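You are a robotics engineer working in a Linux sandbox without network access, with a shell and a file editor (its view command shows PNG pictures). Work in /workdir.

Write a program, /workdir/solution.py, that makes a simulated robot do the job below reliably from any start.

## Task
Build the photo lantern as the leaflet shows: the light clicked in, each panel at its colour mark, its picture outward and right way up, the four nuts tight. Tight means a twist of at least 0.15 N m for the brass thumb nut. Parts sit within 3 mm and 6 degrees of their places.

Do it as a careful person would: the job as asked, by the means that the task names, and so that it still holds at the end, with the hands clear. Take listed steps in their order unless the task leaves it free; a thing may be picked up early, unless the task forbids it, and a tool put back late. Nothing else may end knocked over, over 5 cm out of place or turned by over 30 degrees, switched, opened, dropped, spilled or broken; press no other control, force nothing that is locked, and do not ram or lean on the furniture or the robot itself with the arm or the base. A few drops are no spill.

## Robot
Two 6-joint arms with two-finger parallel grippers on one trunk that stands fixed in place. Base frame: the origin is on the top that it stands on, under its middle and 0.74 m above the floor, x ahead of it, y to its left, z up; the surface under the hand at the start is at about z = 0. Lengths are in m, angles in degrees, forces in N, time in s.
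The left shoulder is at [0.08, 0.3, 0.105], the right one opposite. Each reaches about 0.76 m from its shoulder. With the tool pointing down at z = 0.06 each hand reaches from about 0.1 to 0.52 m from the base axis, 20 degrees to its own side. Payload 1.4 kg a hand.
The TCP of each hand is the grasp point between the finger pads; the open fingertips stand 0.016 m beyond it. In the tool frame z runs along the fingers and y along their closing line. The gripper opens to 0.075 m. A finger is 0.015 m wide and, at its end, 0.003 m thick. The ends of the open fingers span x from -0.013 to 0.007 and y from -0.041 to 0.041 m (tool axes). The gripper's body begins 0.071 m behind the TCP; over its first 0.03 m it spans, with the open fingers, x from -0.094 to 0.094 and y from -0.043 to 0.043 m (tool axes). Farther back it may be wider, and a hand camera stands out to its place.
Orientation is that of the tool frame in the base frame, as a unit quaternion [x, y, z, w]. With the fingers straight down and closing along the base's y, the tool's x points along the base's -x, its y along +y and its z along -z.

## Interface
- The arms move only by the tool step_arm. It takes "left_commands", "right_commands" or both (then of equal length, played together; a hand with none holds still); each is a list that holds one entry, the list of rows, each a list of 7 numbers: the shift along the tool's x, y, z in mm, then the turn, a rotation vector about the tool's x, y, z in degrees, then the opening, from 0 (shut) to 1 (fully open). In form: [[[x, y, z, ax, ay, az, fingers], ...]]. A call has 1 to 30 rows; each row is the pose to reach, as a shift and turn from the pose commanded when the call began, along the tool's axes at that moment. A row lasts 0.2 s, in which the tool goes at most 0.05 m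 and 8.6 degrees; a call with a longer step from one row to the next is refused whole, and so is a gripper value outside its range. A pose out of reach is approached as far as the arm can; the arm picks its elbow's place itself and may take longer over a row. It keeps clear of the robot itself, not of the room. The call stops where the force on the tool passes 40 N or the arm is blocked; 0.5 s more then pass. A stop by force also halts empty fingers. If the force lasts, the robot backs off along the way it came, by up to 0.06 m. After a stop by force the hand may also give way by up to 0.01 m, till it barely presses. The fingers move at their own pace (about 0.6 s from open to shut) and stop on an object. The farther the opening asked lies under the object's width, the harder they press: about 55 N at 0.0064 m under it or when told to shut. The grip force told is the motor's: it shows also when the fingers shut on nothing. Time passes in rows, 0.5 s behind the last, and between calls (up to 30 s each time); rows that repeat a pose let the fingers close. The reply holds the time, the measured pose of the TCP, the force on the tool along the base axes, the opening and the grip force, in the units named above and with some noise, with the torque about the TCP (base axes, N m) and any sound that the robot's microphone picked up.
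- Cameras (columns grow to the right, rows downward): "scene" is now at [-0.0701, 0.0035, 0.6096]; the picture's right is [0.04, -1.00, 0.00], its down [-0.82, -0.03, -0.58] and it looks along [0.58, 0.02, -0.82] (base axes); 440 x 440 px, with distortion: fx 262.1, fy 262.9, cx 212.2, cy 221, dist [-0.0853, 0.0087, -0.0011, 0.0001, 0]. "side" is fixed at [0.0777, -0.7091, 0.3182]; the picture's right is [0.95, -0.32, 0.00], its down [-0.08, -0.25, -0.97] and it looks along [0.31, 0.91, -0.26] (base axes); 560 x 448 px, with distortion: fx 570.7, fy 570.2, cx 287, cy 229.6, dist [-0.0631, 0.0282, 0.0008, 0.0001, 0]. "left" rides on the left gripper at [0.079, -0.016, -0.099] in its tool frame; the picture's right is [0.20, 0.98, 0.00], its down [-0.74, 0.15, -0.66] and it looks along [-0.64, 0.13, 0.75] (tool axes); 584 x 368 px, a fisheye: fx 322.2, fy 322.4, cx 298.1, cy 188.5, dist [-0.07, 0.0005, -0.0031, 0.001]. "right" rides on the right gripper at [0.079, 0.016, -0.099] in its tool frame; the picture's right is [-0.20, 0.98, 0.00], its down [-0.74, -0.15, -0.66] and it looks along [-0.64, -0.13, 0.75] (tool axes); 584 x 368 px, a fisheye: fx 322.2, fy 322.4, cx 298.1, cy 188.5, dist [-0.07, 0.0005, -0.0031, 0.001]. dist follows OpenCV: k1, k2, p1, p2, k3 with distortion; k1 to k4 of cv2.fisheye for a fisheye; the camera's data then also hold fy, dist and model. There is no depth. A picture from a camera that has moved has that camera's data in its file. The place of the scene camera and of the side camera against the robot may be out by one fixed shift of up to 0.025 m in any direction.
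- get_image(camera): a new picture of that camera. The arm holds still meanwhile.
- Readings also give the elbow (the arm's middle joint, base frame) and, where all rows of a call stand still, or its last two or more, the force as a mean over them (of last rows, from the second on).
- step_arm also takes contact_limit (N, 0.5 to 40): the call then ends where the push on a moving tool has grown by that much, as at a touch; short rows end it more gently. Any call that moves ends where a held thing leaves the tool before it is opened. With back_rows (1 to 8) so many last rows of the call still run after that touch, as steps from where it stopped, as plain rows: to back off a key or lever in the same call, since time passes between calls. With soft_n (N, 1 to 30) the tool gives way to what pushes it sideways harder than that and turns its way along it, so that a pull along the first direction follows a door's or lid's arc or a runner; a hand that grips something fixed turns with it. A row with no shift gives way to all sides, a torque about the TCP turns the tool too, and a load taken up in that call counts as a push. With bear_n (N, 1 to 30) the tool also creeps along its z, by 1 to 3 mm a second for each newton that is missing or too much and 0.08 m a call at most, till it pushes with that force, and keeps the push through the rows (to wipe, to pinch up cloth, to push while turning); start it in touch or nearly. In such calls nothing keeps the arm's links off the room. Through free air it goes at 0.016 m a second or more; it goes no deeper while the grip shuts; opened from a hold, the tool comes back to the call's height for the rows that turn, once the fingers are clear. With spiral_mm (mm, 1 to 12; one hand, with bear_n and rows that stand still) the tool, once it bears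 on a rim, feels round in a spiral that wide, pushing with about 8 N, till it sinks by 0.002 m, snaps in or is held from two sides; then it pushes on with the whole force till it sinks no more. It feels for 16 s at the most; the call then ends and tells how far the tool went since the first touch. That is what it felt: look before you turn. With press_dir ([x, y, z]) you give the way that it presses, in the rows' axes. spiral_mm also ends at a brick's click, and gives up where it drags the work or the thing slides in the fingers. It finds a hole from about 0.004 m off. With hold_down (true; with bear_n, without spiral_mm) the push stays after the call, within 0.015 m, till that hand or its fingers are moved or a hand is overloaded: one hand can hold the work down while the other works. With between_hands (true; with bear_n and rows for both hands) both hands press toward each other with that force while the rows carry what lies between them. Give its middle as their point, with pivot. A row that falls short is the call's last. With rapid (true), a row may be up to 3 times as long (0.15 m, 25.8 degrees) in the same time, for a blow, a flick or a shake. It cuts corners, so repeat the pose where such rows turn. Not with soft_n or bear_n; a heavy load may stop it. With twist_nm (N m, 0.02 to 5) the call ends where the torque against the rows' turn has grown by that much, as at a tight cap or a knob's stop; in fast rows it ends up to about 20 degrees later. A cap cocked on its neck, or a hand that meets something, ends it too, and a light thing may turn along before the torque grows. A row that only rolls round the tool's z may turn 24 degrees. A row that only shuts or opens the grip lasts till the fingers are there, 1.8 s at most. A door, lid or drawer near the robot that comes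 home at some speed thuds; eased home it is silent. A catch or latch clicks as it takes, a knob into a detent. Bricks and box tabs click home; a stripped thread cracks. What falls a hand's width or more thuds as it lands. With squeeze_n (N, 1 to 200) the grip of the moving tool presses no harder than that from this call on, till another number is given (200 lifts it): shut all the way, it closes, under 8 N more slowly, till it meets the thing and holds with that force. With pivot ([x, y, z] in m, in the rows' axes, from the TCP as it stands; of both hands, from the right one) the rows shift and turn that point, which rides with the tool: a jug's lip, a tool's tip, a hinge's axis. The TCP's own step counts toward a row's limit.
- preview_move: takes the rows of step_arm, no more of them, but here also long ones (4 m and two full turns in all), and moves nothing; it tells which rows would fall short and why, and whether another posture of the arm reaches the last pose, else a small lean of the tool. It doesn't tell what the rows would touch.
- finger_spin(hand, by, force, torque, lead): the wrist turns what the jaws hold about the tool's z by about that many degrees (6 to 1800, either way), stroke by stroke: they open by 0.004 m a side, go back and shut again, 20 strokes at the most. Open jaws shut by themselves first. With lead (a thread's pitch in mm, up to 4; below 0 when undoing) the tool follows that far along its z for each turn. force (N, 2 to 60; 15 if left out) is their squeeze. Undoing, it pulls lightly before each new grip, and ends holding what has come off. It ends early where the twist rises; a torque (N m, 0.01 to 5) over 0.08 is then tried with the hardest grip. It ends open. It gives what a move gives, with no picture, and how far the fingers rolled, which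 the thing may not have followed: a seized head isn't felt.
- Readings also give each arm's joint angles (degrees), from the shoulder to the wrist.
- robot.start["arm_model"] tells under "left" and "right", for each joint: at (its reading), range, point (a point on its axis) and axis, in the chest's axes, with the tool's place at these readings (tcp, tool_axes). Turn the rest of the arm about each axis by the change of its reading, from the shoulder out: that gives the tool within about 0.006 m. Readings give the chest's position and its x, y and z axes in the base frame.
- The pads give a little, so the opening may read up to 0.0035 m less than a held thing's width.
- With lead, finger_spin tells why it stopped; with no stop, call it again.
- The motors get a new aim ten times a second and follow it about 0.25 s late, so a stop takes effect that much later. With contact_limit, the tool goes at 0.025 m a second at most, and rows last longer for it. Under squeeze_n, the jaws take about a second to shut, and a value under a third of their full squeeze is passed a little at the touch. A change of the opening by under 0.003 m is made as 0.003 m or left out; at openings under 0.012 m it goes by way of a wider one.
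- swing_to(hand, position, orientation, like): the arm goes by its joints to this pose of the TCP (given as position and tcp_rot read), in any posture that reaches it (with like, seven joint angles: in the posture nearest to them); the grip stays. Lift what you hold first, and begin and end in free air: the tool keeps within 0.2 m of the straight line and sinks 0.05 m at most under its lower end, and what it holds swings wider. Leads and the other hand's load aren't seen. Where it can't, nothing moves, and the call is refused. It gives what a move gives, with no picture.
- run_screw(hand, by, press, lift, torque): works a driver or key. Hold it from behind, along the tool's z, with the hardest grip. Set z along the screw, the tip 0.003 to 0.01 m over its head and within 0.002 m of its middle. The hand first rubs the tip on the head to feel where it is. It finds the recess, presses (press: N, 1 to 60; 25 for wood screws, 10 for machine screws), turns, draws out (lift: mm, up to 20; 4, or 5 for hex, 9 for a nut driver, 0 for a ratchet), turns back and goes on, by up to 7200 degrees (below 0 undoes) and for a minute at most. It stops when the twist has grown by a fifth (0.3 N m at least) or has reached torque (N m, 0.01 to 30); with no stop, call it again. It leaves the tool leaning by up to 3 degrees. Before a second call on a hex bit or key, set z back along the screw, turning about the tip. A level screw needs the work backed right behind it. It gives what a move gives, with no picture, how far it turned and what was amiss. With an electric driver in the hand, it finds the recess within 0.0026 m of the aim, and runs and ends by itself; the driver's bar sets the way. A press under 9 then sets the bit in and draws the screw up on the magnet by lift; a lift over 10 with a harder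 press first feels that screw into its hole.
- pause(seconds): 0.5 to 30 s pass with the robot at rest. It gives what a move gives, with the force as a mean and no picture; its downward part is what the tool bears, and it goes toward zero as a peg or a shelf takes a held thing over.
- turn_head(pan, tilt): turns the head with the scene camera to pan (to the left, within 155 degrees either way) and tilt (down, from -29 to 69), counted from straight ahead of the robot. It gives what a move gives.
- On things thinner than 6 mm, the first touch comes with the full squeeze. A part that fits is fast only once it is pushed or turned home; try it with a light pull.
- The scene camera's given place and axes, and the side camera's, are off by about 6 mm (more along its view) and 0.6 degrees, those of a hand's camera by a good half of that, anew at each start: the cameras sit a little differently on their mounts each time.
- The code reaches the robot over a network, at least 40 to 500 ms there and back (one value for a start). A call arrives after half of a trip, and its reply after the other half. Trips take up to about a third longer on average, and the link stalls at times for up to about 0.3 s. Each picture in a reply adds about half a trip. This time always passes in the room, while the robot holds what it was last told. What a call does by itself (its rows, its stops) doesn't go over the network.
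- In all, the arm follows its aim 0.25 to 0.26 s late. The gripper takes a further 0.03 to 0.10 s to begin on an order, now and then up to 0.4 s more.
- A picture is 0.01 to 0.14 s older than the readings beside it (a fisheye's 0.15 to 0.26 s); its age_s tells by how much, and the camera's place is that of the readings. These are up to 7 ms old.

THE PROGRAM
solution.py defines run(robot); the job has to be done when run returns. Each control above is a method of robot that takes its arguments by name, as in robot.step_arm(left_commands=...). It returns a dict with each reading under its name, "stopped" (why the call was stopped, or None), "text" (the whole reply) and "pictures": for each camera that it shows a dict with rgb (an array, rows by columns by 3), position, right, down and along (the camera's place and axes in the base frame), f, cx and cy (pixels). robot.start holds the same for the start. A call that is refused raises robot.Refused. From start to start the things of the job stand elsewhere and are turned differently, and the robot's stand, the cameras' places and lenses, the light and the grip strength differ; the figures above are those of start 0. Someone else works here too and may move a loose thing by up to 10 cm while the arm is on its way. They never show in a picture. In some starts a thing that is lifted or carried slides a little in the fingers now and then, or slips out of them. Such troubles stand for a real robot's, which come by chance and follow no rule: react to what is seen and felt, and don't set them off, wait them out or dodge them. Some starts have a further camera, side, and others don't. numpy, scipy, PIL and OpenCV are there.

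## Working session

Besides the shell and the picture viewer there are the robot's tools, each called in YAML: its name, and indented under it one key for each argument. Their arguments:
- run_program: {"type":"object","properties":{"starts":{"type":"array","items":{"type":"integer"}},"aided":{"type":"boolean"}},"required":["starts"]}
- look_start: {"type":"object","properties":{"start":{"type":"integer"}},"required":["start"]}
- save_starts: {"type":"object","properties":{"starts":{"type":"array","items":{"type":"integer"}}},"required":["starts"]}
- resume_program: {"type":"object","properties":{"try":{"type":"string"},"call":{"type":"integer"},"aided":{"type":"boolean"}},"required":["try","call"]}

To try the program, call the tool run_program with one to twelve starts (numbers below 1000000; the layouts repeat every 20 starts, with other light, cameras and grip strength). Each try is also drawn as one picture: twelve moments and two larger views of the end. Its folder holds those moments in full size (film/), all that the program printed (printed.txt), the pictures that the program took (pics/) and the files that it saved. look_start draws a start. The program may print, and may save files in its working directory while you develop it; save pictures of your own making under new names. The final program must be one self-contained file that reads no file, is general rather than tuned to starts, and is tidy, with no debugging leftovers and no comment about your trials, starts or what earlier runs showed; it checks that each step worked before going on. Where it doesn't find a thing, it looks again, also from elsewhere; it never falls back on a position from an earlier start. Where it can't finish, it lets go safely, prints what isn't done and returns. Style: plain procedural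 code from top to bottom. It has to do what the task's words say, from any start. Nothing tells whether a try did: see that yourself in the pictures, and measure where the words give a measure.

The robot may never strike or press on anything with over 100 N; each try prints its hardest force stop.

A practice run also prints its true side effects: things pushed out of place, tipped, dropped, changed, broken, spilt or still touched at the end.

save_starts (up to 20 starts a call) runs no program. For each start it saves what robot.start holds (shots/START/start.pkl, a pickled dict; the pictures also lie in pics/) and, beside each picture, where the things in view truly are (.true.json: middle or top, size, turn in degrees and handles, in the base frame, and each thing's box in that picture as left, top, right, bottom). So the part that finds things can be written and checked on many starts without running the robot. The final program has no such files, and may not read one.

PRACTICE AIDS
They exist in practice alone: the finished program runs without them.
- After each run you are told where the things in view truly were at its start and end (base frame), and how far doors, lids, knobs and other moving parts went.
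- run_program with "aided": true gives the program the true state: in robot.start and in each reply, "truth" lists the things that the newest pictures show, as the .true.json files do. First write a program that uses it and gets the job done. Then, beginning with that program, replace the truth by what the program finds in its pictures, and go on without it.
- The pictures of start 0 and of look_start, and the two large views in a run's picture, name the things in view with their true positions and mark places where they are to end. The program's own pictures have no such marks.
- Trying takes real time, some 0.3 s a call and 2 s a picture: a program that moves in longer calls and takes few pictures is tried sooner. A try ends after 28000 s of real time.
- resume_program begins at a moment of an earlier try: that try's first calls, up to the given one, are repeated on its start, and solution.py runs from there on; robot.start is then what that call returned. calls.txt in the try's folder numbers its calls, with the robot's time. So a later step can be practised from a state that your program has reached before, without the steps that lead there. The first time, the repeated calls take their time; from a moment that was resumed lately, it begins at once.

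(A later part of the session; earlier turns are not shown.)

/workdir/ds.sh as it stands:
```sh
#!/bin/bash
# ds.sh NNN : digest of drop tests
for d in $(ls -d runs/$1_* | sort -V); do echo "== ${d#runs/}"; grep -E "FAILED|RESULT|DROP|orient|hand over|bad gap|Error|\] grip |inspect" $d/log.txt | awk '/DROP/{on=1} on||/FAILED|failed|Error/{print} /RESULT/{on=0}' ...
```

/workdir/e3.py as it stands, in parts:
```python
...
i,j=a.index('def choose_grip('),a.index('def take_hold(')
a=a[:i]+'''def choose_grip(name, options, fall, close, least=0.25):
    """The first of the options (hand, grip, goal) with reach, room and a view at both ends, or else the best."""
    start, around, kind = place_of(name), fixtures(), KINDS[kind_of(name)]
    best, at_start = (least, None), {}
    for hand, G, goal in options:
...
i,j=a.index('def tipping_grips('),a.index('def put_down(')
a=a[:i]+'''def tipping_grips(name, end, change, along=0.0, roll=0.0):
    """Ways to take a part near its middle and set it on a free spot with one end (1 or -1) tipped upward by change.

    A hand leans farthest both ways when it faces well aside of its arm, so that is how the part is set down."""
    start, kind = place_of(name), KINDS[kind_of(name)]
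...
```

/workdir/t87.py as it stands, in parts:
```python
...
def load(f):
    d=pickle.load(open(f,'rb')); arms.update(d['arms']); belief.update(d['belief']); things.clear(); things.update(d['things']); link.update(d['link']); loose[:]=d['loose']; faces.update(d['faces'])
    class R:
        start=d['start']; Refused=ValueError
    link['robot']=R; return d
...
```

View /workdir/view/a.png

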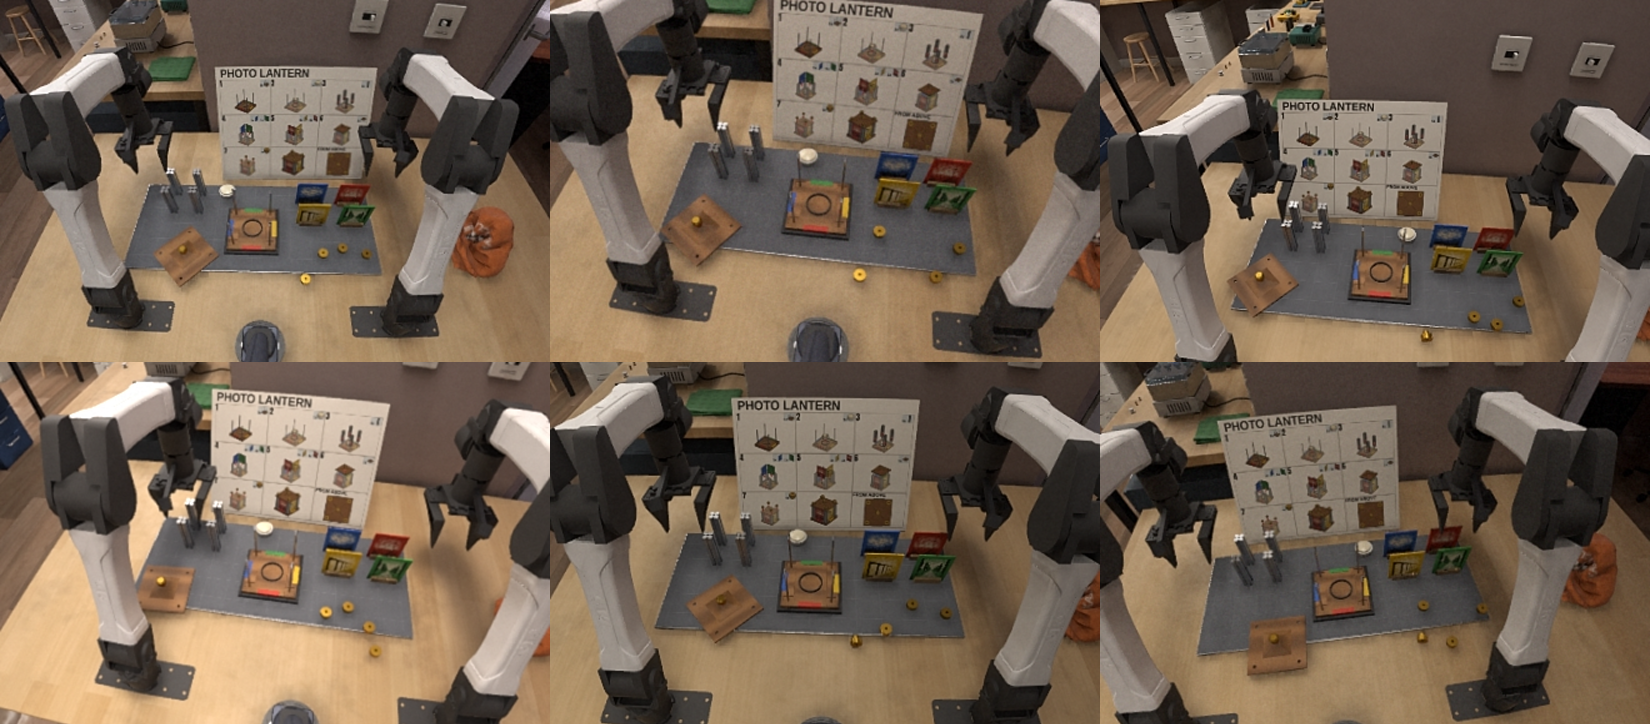

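```bash
cd /workdir && cat src/right.py; ./ds.sh 022 | cut -c1-330 | head -40; python3 - <<'EOF'
import pickle
s=pickle.load(open('/workdir/shots/0/start.pkl','rb'))
print([j['range'] for j in s['arm_model']['left']['joints']] if 'joints' in s['arm_model']['left'] else s['arm_model']['left'])
EOF
```

```text
# ---------------------------------------------------------------- bringing a fallen panel the right way up

MIDDLE = pose((0, 0, PANEL_HEIGHT / 2))
# The four ways in which a panel fills the same outline.
FLIPS = [MIDDLE @ pose(R=rot(half_turn)) @ inv(MIDDLE) for half_turn in 180 * np.eye(4, 3)]


def edge_grips(edges, depth, tip=0.0):
    """Grips so deep over these edges of a panel (0 is its top, 2 its foot), with the fingers tipped out of its plane."""
    return [MIDDLE @ pose(R=rot((90 * k, 0, 0)))
            @ pose((0, along, (PANEL_HEIGHT / 2, 38.4)[k % 2] - depth), facing(yaw, lean) @ rot((tip, 0, 0))) @ pose(-PAD)
            for lean in (0, 25, -25, 50, -50) for along in (0, 24, -24) for k in edges for yaw in (90, -90)
            if along * lean * yaw <= 0]


def pick_by_edge(name):
    """Takes a fallen panel by an edge that stands free; it swings square to the fingers as it is lifted."""
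    start = place_of(name)
    options = [(hand, G, lifted(start, 30)) for tip in (0, 15, -15, 30, -30, 45, -45) for G in edge_grips(range(4), 9, tip)
               if (start @ G)[2, 2] < -0.45 and (start @ G)[2, 1] * tip >= 0 for hand in nearest_hands(start[:3, 3])]
    hand, G, _ = choose_grip(name, options, 20, GROUND, 0.45)
    pick(hand, name, G)


def meeting_point(height):
    return carry(from_robot(), (280, 0, height))


def likeness(name, pic, T, blockers):
    """How much the face of a panel at T in a camera looks as it did in its stand, up to 1."""
    uv, shown = face_in(pic, T, blockers)
    pattern = pattern_of(pic, uv)
    return max([0.0] + [np.corrcoef(pattern[shown & known], before[shown & known])[0, 1]
                        for before, known in faces[name] if (shown & known).sum() > 300])


def orient(name):
    """Shows the held panel's faces to the other hand's camera, and learns where its picture's top is."""
    hand, spot = holder(name), meeting_point(190)
    scores = np.zeros(len(FLIPS))
    for lean, spin in product((80, 65), (90, -90)):
        rest(other(hand))
        travel(hand, pose(spot, facing(bearing(hand, spot), lean, spin)) @ pose((0, 0, -40)))
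        go_and_watch(other(hand), carry(place_of(name), MIDDLE[:3, 3]), [name])
        measure_held(name)
        pic, parts = look(other(hand)), blockers_for(other(hand))
        scores = np.maximum(scores, [likeness(name, pic, parts[name][1] @ flip, all_but(parts, name)) for flip in FLIPS])
        log("orient", scores)  #DBG
        if scores.max() > max(0.5, np.sort(scores)[-2] + 0.15):
            X = in_holder(name) @ FLIPS[scores.argmax()]
            return put(name, X, along_axes(X, SLIDE / 7), hand, middle=carry(inv(X), PAD))
    raise Failed("the picture on the %s wasn't recognised" % name)


def hand_over(name, grips):
    """Passes the held panel to the other hand, which takes it with one of these grips; False if it can't."""
    giver, spot = holder(name), meeting_point(250)
    taker, around = other(giver), fixtures()
    poses = np.array([pose(spot, R) @ inv(MIDDLE) for R in Rotation.random(2500, random_state=0).as_matrix()])
    ahead = {hand: facing(bearing(hand, spot), 60)[:, 2] for hand in HANDS}
    best = (0.4, None)
    for G in grips:
        comfort = np.minimum((poses @ G)[:, :3, 2] @ ahead[taker], poses[:, :3, :3] @ in_holder(name)[2, :3] @ ahead[giver])
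        for T in poses[np.argsort(-comfort)[:25]]:
            held = holding(name, T)
            score = ease_at(giver, [held, held @ pose((0, 0, -35))], 17, around, (), best[0])
            if score > best[0]:
                both = {**around, **dict(enumerate(arm_parts(giver, reach(giver, held)[0], 17)))}
                score = min(score, ease_at(taker, [T @ G, T @ G @ pose((0, 0, -35))], 17, both, (), best[0]))
            if score > best[0]:
                best = (score, (G, T))
        if best[0] >= 1:
            break
    log("hand over", giver, best[0], best[1] and six(best[1][1]))  #DBG
    if best[1] is None:
        return False
    rest(taker)
    travel(giver, holding(name, best[1][1]))
    check_hold(name)
    pick(taker, name, best[1][0])
    return True


def right_panel(name, goal, fall, close):
    """Picks a fallen panel up, and passes it from hand to hand until one holds it as its slots need."""
    if not holder(name):
        pick_by_edge(name)
    orient(name)
    for _ in range(4):
        taker, around = other(holder(name)), fixtures()
        grips = [grip((0, 0, PANEL_HEIGHT - 16), yaw, lean) for lean in (30, 36, 42, 48, 55) for yaw in (90, -90)]
        grips = [G for G in grips if ease_at(taker, [lifted(goal @ G, z) for z in (0, fall / 2, fall)], 15, around, close, 0.25) > 0.25]
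        if hand_over(name, grips):
            things[name]["fallen"] = False
            return
        if not hand_over(name, edge_grips((2, 1, 3), 14)):
            break
    raise Failed("the %s couldn't be turned the right way up" % name)


== 022_start0
185 DROP panel|i0.|i0.|i0.99|210 F no way was found to hold |i0.99|212 F no way was found to hold |i1.|214 F no way was found to hold |i1.|216 F no way was found to hold |i0.99|218 F no way was found to hold |218 RESULT failed
246 DROP panel|i0.95|263 g0.67 right |277 F wasn't gripped|i0.83|280 g0.90 right |295 F the right arm was stopped: the held thing left the tool|i0.62|i0.|i0.87|318 g0.90 right |337 F wasn't gripped|i0.77|341 g0.90 right |360 F wasn't gripped|i0.91|363 g0.89 right |382 F wasn't gripped|382 RESULT failed
398 DROP panel|i1.|415 g0.37 left |424 F wasn't gripped|i0.61|i0.56|i0.92|446 g0.24 right |465 F wasn't gripped|i0.93|468 g0.26 right |487 F wasn't gripped|i0.92|490 g0.26 right |499 F wasn't gripped|i1.|502 g0.25 right |508 F the right arm was stopped: the force on the tool passed its li|508 RESULT failed
531 DROP panel|i1.|547 g0.31 right |564 F the right arm was stopped: the force on the tool passed its li|i0.85|567 g0.30 left |584 F wasn't gripped|i0.98|588 g0.30 right |604 F the right arm was stopped: the force on the tool passed its li|i0.83|608 g1.0 right |627 F wasn't gripped|i0.8|630 g0.76 right |647 F wasn't gripped|647 

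== 022_start1
175 DROP panel|i0.71|194 F no way was found to hold |i0.54|i0.7|200 g0.22 left |203 F wasn't where it had been|i0.74|205 g0.31 left |207 F wasn't where it had been|i0.71|209 g0.34 left |211 F wasn't where it had been|i0.82|213 g0.60 left |216 F wasn't where it had been|216 RESULT failed
238 F the right arm was stopped: the held thing left the tool|267 F wasn't gripped|322 DROP panel|i0.97|338 g0.90 right |361 orient [0. 0. 0. 0.]|369 orient [0. 0. 0. 0.]|377 orient [0. 0.08 0.07 0. ]|385 orient [0.97 0.08 0.07 0.74]|385 hand over right 0.4|385 hand over right 1.0|396 hand over left 1.0|441 RESULT ok
457 DROP panel|i1.|474 g0.97 right |491 orient [0. 0. 0. 0.]|501 orient [0. 0. 0.96 0. ]|501 hand over right 0.4|501 hand over right 1.0|512 hand over left 1.0|555 RESULT ok
569 DROP panel|i1.|585 g0.90 left |601 orient [0. 0.02 0. 0. ]|609 orient [0.13 0.02 0. 0.67]|609 hand over left 1.0|649 F stuck on its way down|686 F stuck on its way down|715 F stuck on its way down|749 RESULT ok

== 022_start2
184 DROP panel|i0.98|200 g0.24 right |216 F wasn't gripped|i0.98|219 F no way was found to hold |i0.92|222 F no way was found to hold |i1.|225 F no way was found to hold |i1.|228 F no way was found to hold |228 RESULT failed
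254 DROP panel|i0.56|i0.|i0.98|278 g0.26 right |284 F the right arm was stopped: the force on the tool passed its li|i0.97|287 g0.25 right |298 F wasn't gripped|i1.|301 g0.28 right |306 F the right arm was stopped: the force on the tool passed its li|i1.|310 g0.29 left |323 F the left arm was stopped: the force on the tool passe
351 DROP panel|i0.98|369 g0.30 right |383 F wasn't gripped|i0.|i0.|i1.|402 g1.0 right |418 orient [0. 0. 0. 0.96]|418 hand over right 0.4|418 hand over right 1.0|431 hand over left 1.0|470 RESULT ok
484 DROP panel|i1.|500 g0.26 left |515 F wasn't gripped|i1.|517 g0.26 right |530 F the right arm was stopped: the force on the tool passed its li|i0.99|534 g0.27 left |549 F wasn't gripped|i0.95|551 g0.18 right |565 F the right arm was stopped: the force on the tool passed its li|i1.|569 g0.25 right |582 F the right arm was stop

== 022_start4
161 DROP panel|i1.|166 g1.0 right |214 RESULT ok
239 DROP panel|i0.|i0.52|i0.79|271 g1.0 right |274 F wasn't where it had been|i0.8|276 g0.90 right |279 F wasn't where it had been|i0.|i0.81|285 g1.0 left |288 F wasn't where it had been|i0.65|i0.55|i0.96|308 g0.47 right |325 orient [0. 0.2 0.18 0. ]|333 orient [0.96 0.2 0.18 0.72]|333 hand over right 0.4|333 hand over right 1.0
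405 DROP panel|i1.|421 g0.53 right |430 F wasn't gripped|i0.78|432 g0.78 right |448 orient [0. 0. 0.07 0. ]|456 orient [0. 0. 0.07 0.97]|456 hand over right 1.0|497 RESULT ok
511 DROP panel|i0.97|528 F no way was found to hold |i1.|530 F no way was found to hold |i0.94|532 F no way was found to hold |i0.92|534 F no way was found to hold |i0.93|536 F no way was found to hold |536 RESULT failed

== 022_start8
193 DROP panel|i1.|210 F no way was found to hold |i1.|212 F no way was found to hold |i1.|214 F no way was found to hold |i1.|216 F no way was found to hold |i1.|218 F no way was found to hold |218 RESULT failed
249 DROP panel|i0.98|267 g0.53 right |286 F wasn't gripped|i0.97|288 g0.70 left |312 orient [0. 0. 0. 0.01]|321 orient [0. 0.73 0.96 0.01]|321 hand over left 0.4|321 hand over left 1.0|339 hand over right 1.0|386 RESULT ok
399 DROP panel|i0.7|418 g0.98 left |426 F wasn't gripped|i0.62|i0.5|i0.73|446 g0.63 right |459 bad gap 0.0|461 F wasn't gripped|i0.69|i0.83|468 g0.39 right |476 bad gap 0.0|478 F wasn't gripped|i0.68|i0.73|485 g0.30 right |493 bad gap 0.0|495 F wasn't gripped|i0.58|i0.66|i0.62|516 g0.52 right |519 F wasn't where it had been|519 
536 DROP panel|i0.98|554 g0.93 left |577 orient [0. 0. 0. 0.24]|586 orient [0. 0.66 0.26 0.24]|586 hand over left 1.0|629 RESULT ok

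== 022_start10
177 DROP panel|i0.77|195 F no way was found to hold |i0.79|198 F no way was found to hold |i0.76|200 F no way was found to hold |i0.85|203 g0.94 left |211 F wasn't gripped|i0.|i0.53|i0.94|238 g0.22 right |245 F the right arm was stopped: the arm was blocked (hand on someth|245 RESULT failed
271 DROP panel|i1.|287 g0.28 right |306 F wasn't gripped|i0.|i0.|i1.|327 g0.26 right |339 F the right arm was stopped: the force on the tool passed its li|i0.65|i1.|346 g0.27 left |354 F wasn't gripped|i1.|358 g0.30 right |377 F wasn't gripped|i0.96|380 g0.24 right |389 F wasn't gripped|389 RESULT failed
398 F wasn't where it had been|470 DROP panel|519 F didn't go into its slots|565 F didn't go into its slots|610 F didn't go into its slots|659 F didn't go into its slots|659 RESULT failed
684 DROP panel|i0.79|701 g1.0 left |710 F wasn't gripped|i0.|i0.|i0.67|731 g1.0 right |741 F the right arm was stopped: the force on the tool passed its li|i0.98|743 g1.0 right |746 F wasn't where it had been|i0.53|i0.|i0.98|767 g1.0 right |783 F wasn't gripped|i0.54|i1.|788 g1.0 left |804 F wasn't gripped|804 RESULT failed

{'at': [0.28, 23.87, 0.0, 75.58, 79.75, 89.42, 0.36], 'range': [[-148.0, 173.0], [-88.0, 118.0], [0.0, 0.0], [2.0, 175.0], [-88.0, 88.0], [2.0, 178.0], [-118.0, 118.0]], 'point': [[0.06, 0.3, -0.0409], [0.08, 0.2999, 0.0], [0.08, 0.2999, 0.0], [0.1868, 0.2994, 0.2415], [0.4384, 0.2981, 0.2604], [0.4789, 0.298, 0.187], [0.4399, 0.2978, 0.1511]], 'axis': [[0.0, 0.0, -1.0], [0.0048, 1.0, 0.0], [0.0, 0.0, 0.0], [0.0048, 1.0, 0.0], [0.0048, 1.0, 0.0], [0.9999, -0.0048, 0.014], [-0.0139, 0.0102, 0.9999]], 'slides': [False, False, False, False, False, False, False], 'tcp': [0.3977, 0.2964, 0.0195], 'tool_axes': [[-0.9999, -0.0014, -0.0139], [-0.0012, 0.9999, -0.0102], [0.0139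, -0.0102, -0.9999]]}
```

```bash
cd /workdir && cp -r src src_v7 && sed -n 1,110p src/est.py
```

```text
# ---------------------------------------------------------------- what is known of arms and things

# One Gaussian holds the kit's place, each arm's errors and every part's pose, six numbers to a block.
belief = {"x": np.zeros(0), "P": np.zeros((0, 0)), "blocks": {}}
things = {}
# These two are no things to see, only bounds to keep out of.
BOUNDS = ("room", "robot")
FINGERS, WRIST, JOINT = {1: finger_shape(1), -1: finger_shape(-1)}, wrist_shape(), joint_shape()
CAMERAS = {"left": camera_shape(-17), "right": camera_shape(17)}
DRIFT = np.array([0.4, 0.4, 0.4, 0.12, 0.12, 0.12])


def reset_block(name, sigma):
    """Gives a block (a new one if need be) the value zero and this spread or covariance."""
    if name not in belief["blocks"]:
        n = len(belief["x"])
        belief["blocks"][name] = slice(n, n + 6)
        belief["x"] = np.pad(belief["x"], (0, 6))
        belief["P"] = np.pad(belief["P"], (0, 6))
    block = belief["blocks"][name]
    belief["x"][block] = 0
    belief["P"][block, :] = 0
    belief["P"][:, block] = 0
    loosen(name, sigma)


def loosen(name, sigma):
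    block = belief["blocks"][name]
    belief["P"][block, block] += np.diag(np.square(sigma)) if np.ndim(sigma) == 1 else sigma


def value(name, x=None):
    return (belief["x"] if x is None else x)[belief["blocks"][name]]


def spread(name):
    return np.sqrt(np.diag(belief["P"])[belief["blocks"][name]])


def set_up_belief(kit):
    link["kit"] = kit
    reset_block("kit", (15, 15, 0.5, 0.1, 0.1, 2))
    for hand in HANDS:
        reset_block(hand + " mount", (4, 3, 5, 0.3, 0.3, 0.3))
        reset_block(hand + " joints", (0.7, 0.7, 0.7, 3.5, 3, 3))
        reset_block(hand + " foot", (3, 3, 3, 0.4, 0.8, 0.4))
        reset_block(hand + " drift", DRIFT)


def from_robot(x=None):
    """The robot's frame, seen from the kit's."""
    return inv(link["kit"] @ nudge(value("kit", x)))


def tool_at(hand, q, x=None):
    """Where the tool truly is, in the kit's frame, when the joints read q."""
    arm = arms[hand]
    T, points, axes = chain(hand, q)
    centres = np.array([(points[1] + points[2]) / 2, (points[2] + points[3]) / 2, points[4], carry(T, (0, 0, -100))])
    weights = np.array([1.2, 1.0, 0.6, 0.8]) * 9.81e-3
    load = np.zeros(6)
    for j in range(1, 6):
        lever = weights[min(j - 1, 3):] @ (centres[min(j - 1, 3):] - points[j])
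        load[j] = axes[j, 1] * lever[0] - axes[j, 0] * lever[1]
    offsets = value(hand + " joints", x)
    true = chain(hand, q + offsets + arm["slack"] - arm["q"] + FLEX * load)[0]
    true[:3, 3] += arm["home"][:3, 3] - chain(hand, arm["at"] + offsets)[0][:3, 3]
    return nudge(value(hand + " foot", x)) @ from_robot(x) @ true @ nudge(value(hand + " drift", x))


def tool(hand, x=None):
    return tool_at(hand, arms[hand]["q"], x)


def mount_of(hand, x=None):
    mount, error = arms[hand]["mount"], value(hand + " mount", x)
    return pose(mount[:3, 3] + error[:3], rot(error[3:]) @ mount[:3, :3])


def put(name, T, sigma, hand=None, shape=None, middle=None):
    """Sets a thing's pose: in the kit's frame, or in the frame of the tool that holds it."""
    thing = things.setdefault(name, {"middle": np.zeros(3)})
    thing.update(pose=T, hand=hand)
    if shape is not None:
        thing["shape"] = shape
    if middle is not None:
        thing["middle"] = np.array(middle, float)
    reset_block(name, sigma)


def holder(name):
    return things[name]["hand"] if name in things else None


def along_axes(T, sigma):
    """The covariance of a thing at T whose spread is given along the axes of the frame that T is in."""
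    R = np.kron(np.eye(2), T[:3, :3])
    return R.T @ np.diag(np.square(sigma)) @ R


def doubt_of(name, sigma):
    """That covariance for a known thing: along the tool's axes if it is held, else along the kit's."""
    return along_axes(things[name]["pose"], sigma)


def in_holder(name, x=None):
    thing = things[name]
    return thing["pose"] @ pose(thing["middle"]) @ nudge(value(name, x)) @ pose(-thing["middle"])
```

```bash
cd /workdir && sed -n 110,260p src/est.py; cat ed.py
```

```text
def place_of(name, x=None):
    hand = holder(name)
    return tool(hand, x) @ in_holder(name, x) if hand else in_holder(name, x)


def in_camera(hand, name, x=None):
    if holder(name) == hand:
        return inv(mount_of(hand, x)) @ in_holder(name, x)
    return inv(tool(hand, x) @ mount_of(hand, x)) @ place_of(name, x)


def arm_parts(hand, q, gap):
    """The shapes and poses of an arm's fingers, wrist, camera, last joints and forearm."""
    T = tool_at(hand, q)
    joints = carry(from_robot(), chain(hand, q)[1])
    balls = [joints[4], joints[3], (2 * joints[3] + joints[2]) / 3, (joints[3] + 2 * joints[2]) / 3]
    parts = [(CAMERAS[hand], T), (WRIST, T)] + [(FINGERS[s], T @ pose((0, s * gap / 2, 0))) for s in (1, -1)]
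    return parts + [(JOINT, pose(ball)) for ball in balls]


def blockers_for(hand, q=None):
    """Everything that can stand in the way of a hand's camera, by name, posed in that camera."""
    q = arms[hand]["q"] if q is None else q
    T = tool_at(hand, q)
    parts = arm_parts(hand, q, arms[hand]["gap"])[1:4]
    parts += arm_parts(other(hand), arms[other(hand)]["q"], arms[other(hand)]["gap"])
    parts = dict(enumerate(parts))
    for name, thing in things.items():
        if name not in BOUNDS:
            parts[name] = (thing["shape"], T @ in_holder(name) if thing["hand"] == hand else place_of(name))
    back = inv(T @ mount_of(hand))
    return {name: (shape, back @ T) for name, (shape, T) in parts.items()}


def all_but(parts, *names):
    return [part for name, part in parts.items() if name not in names]


def look(hand):
    """A picture of a hand's camera at rest; the unmodelled part of the arm's error fades with the way gone."""
    arm = arms[hand]
    for _ in range(3):
        before = chain(hand, arm["q"])[0]
        pic = dict(link["robot"].get_image(camera=hand)["pictures"][hand], hand=hand)
        now = stated_pose(pic) @ inv(arm["mount"])
        note_joints(hand, solve(hand, lambda q: chain(hand, q)[0], now, arm["q"])[0])
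        if np.linalg.norm((now - before)[:3, 3]) < 0.8:
            break
        log("   retake", np.linalg.norm((now - before)[:3, 3]))  #DBG
    gone = difference(now, arm["seen_from"])
    arm["seen_from"] = now
    keep = np.exp(-0.15 - np.linalg.norm(gone[:3]) / 150 - np.linalg.norm(gone[3:]) / 50)
    block = belief["blocks"][hand + " drift"]
    belief["x"][block] *= keep
    belief["P"][block, :] *= keep
    belief["P"][:, block] *= keep
    loosen(hand + " drift", DRIFT * np.sqrt(1 - keep ** 2))
    log_pic(pic)  #DBG
    return pic


def linearise(measure, names):
    """The slope of measure(x) over the named blocks."""
    x = belief["x"]
    first = measure(x)
    H = np.zeros((len(first), len(x)))
    for name in names:
        for k in range(len(x))[belief["blocks"][name]]:
            moved = x.copy()
            moved[k] += 0.01
            H[:, k] = (measure(moved) - first) / 0.01
    return H


def condition(H, S, change, after):
    """Takes in that a measure with slope H and covariance S is now known to differ by change, within after."""
    gain = belief["P"] @ H.T @ np.linalg.inv(S)
    belief["x"] = belief["x"] + gain @ change
    P = belief["P"] - gain @ (S - after) @ gain.T
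    belief["P"] = (P + P.T) / 2


def blocks_between(hand, name):
    names = [hand + " mount", name]
    if holder(name) != hand:
        names += ["kit"] + [h + part for h in (hand, holder(name)) if h for part in (" joints", " foot", " drift")]
    return names


def match(shots, name):
    """Fits a thing to pictures, each given with what blocks its view.

    Returns the share of its edges found (0 if too few), and what that would teach."""
    shape, middle = things[name]["shape"], pose(things[name]["middle"])
    hands = [pic["hand"] for pic, _ in shots]
    expected = [in_camera(hand, name) @ middle for hand in hands]
    H = np.vstack([linearise(lambda x: six(inv(T) @ in_camera(hand, name, x) @ middle), blocks_between(hand, name))
                   for hand, T in zip(hands, expected)])
    S = H @ belief["P"] @ H.T + np.diag([0.1, 0.1, 0.1, 0.08, 0.08, 0.08] * len(shots)) ** 2
    for k, T in enumerate(expected):
        depth = inv(T)[:3, 3] * (0.25 + np.linalg.norm(T[:3, 3]) / 1000) / (2 * shape["radius"])
        S[6 * k:6 * k + 3, 6 * k:6 * k + 3] += np.outer(depth, depth)
    L = np.linalg.cholesky(S)
    views = [(pic, shape, lambda z, T=T, rows=rows: T @ nudge(rows @ z) @ inv(middle), blockers)
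             for (pic, blockers), T, rows in zip(shots, expected, np.split(L, len(shots)))]
    z, cov, share, count = fit(views, np.ones(len(L)), wide=True)
    good = share >= 0.5 and count >= 12 and z @ z < 45
    log_sight(name, views, z, L, share, count, good)  #DBG
    return share * good, (H, S, L @ z, L @ cov @ L.T)


def sight(pics, name, doubt=None):
    """Takes in where pictures show a thing; it may have moved by doubt, a covariance, if that fits clearly better.

    Returns the share of its edges found, 0 if it isn't there, and None if it is out of view."""
    shots = [(pic, all_but(blockers_for(pic["hand"]), name)) for pic in pics]
    shots = [(pic, blockers) for pic, blockers in shots
             if len(visible_pieces(pic, things[name]["shape"], in_camera(pic["hand"], name), blockers)) >= 16]
    if not shots:
        return None
    share, lesson = match(shots, name)
    if doubt is not None and share < 0.93:
        before = belief["P"].copy()
        loosen(name, doubt)
        moved, other_lesson = match(shots, name)
        if moved > share + (0.06 if len(shots) > 1 else 0.12):
            log("   MOVED", name, other_lesson[2][:6])  #DBG
            condition(*other_lesson)
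            loosen(name, doubt * 0.3 ** 2)
            share, lesson = match(shots, name)
        else:
            belief["P"] = before
    if share:
        condition(*lesson)
    return share


def observe(hands, *names, doubt=None):
    """Takes pictures, finds the cameras' places from the board and the base, and then sights the named things.

    The first of them may have moved by doubt; tells how well that one was seen."""
    pics = [look(hand) for hand in hands]
    for name in ("board", "base"):
        for pic in pics:
            sight([pic], name)
    for name in names[1:]:
        sight(pics, name)
    return sight(pics, names[0], doubt) if names else None


def sub(f,a,b,n=1):
    f='/workdir/'+f
    s=open(f).read(); assert s.count(a)>=1,(f,a); open(f,'w').write(s.replace(a,b) if n==0 else s.replace(a,b,n))
```

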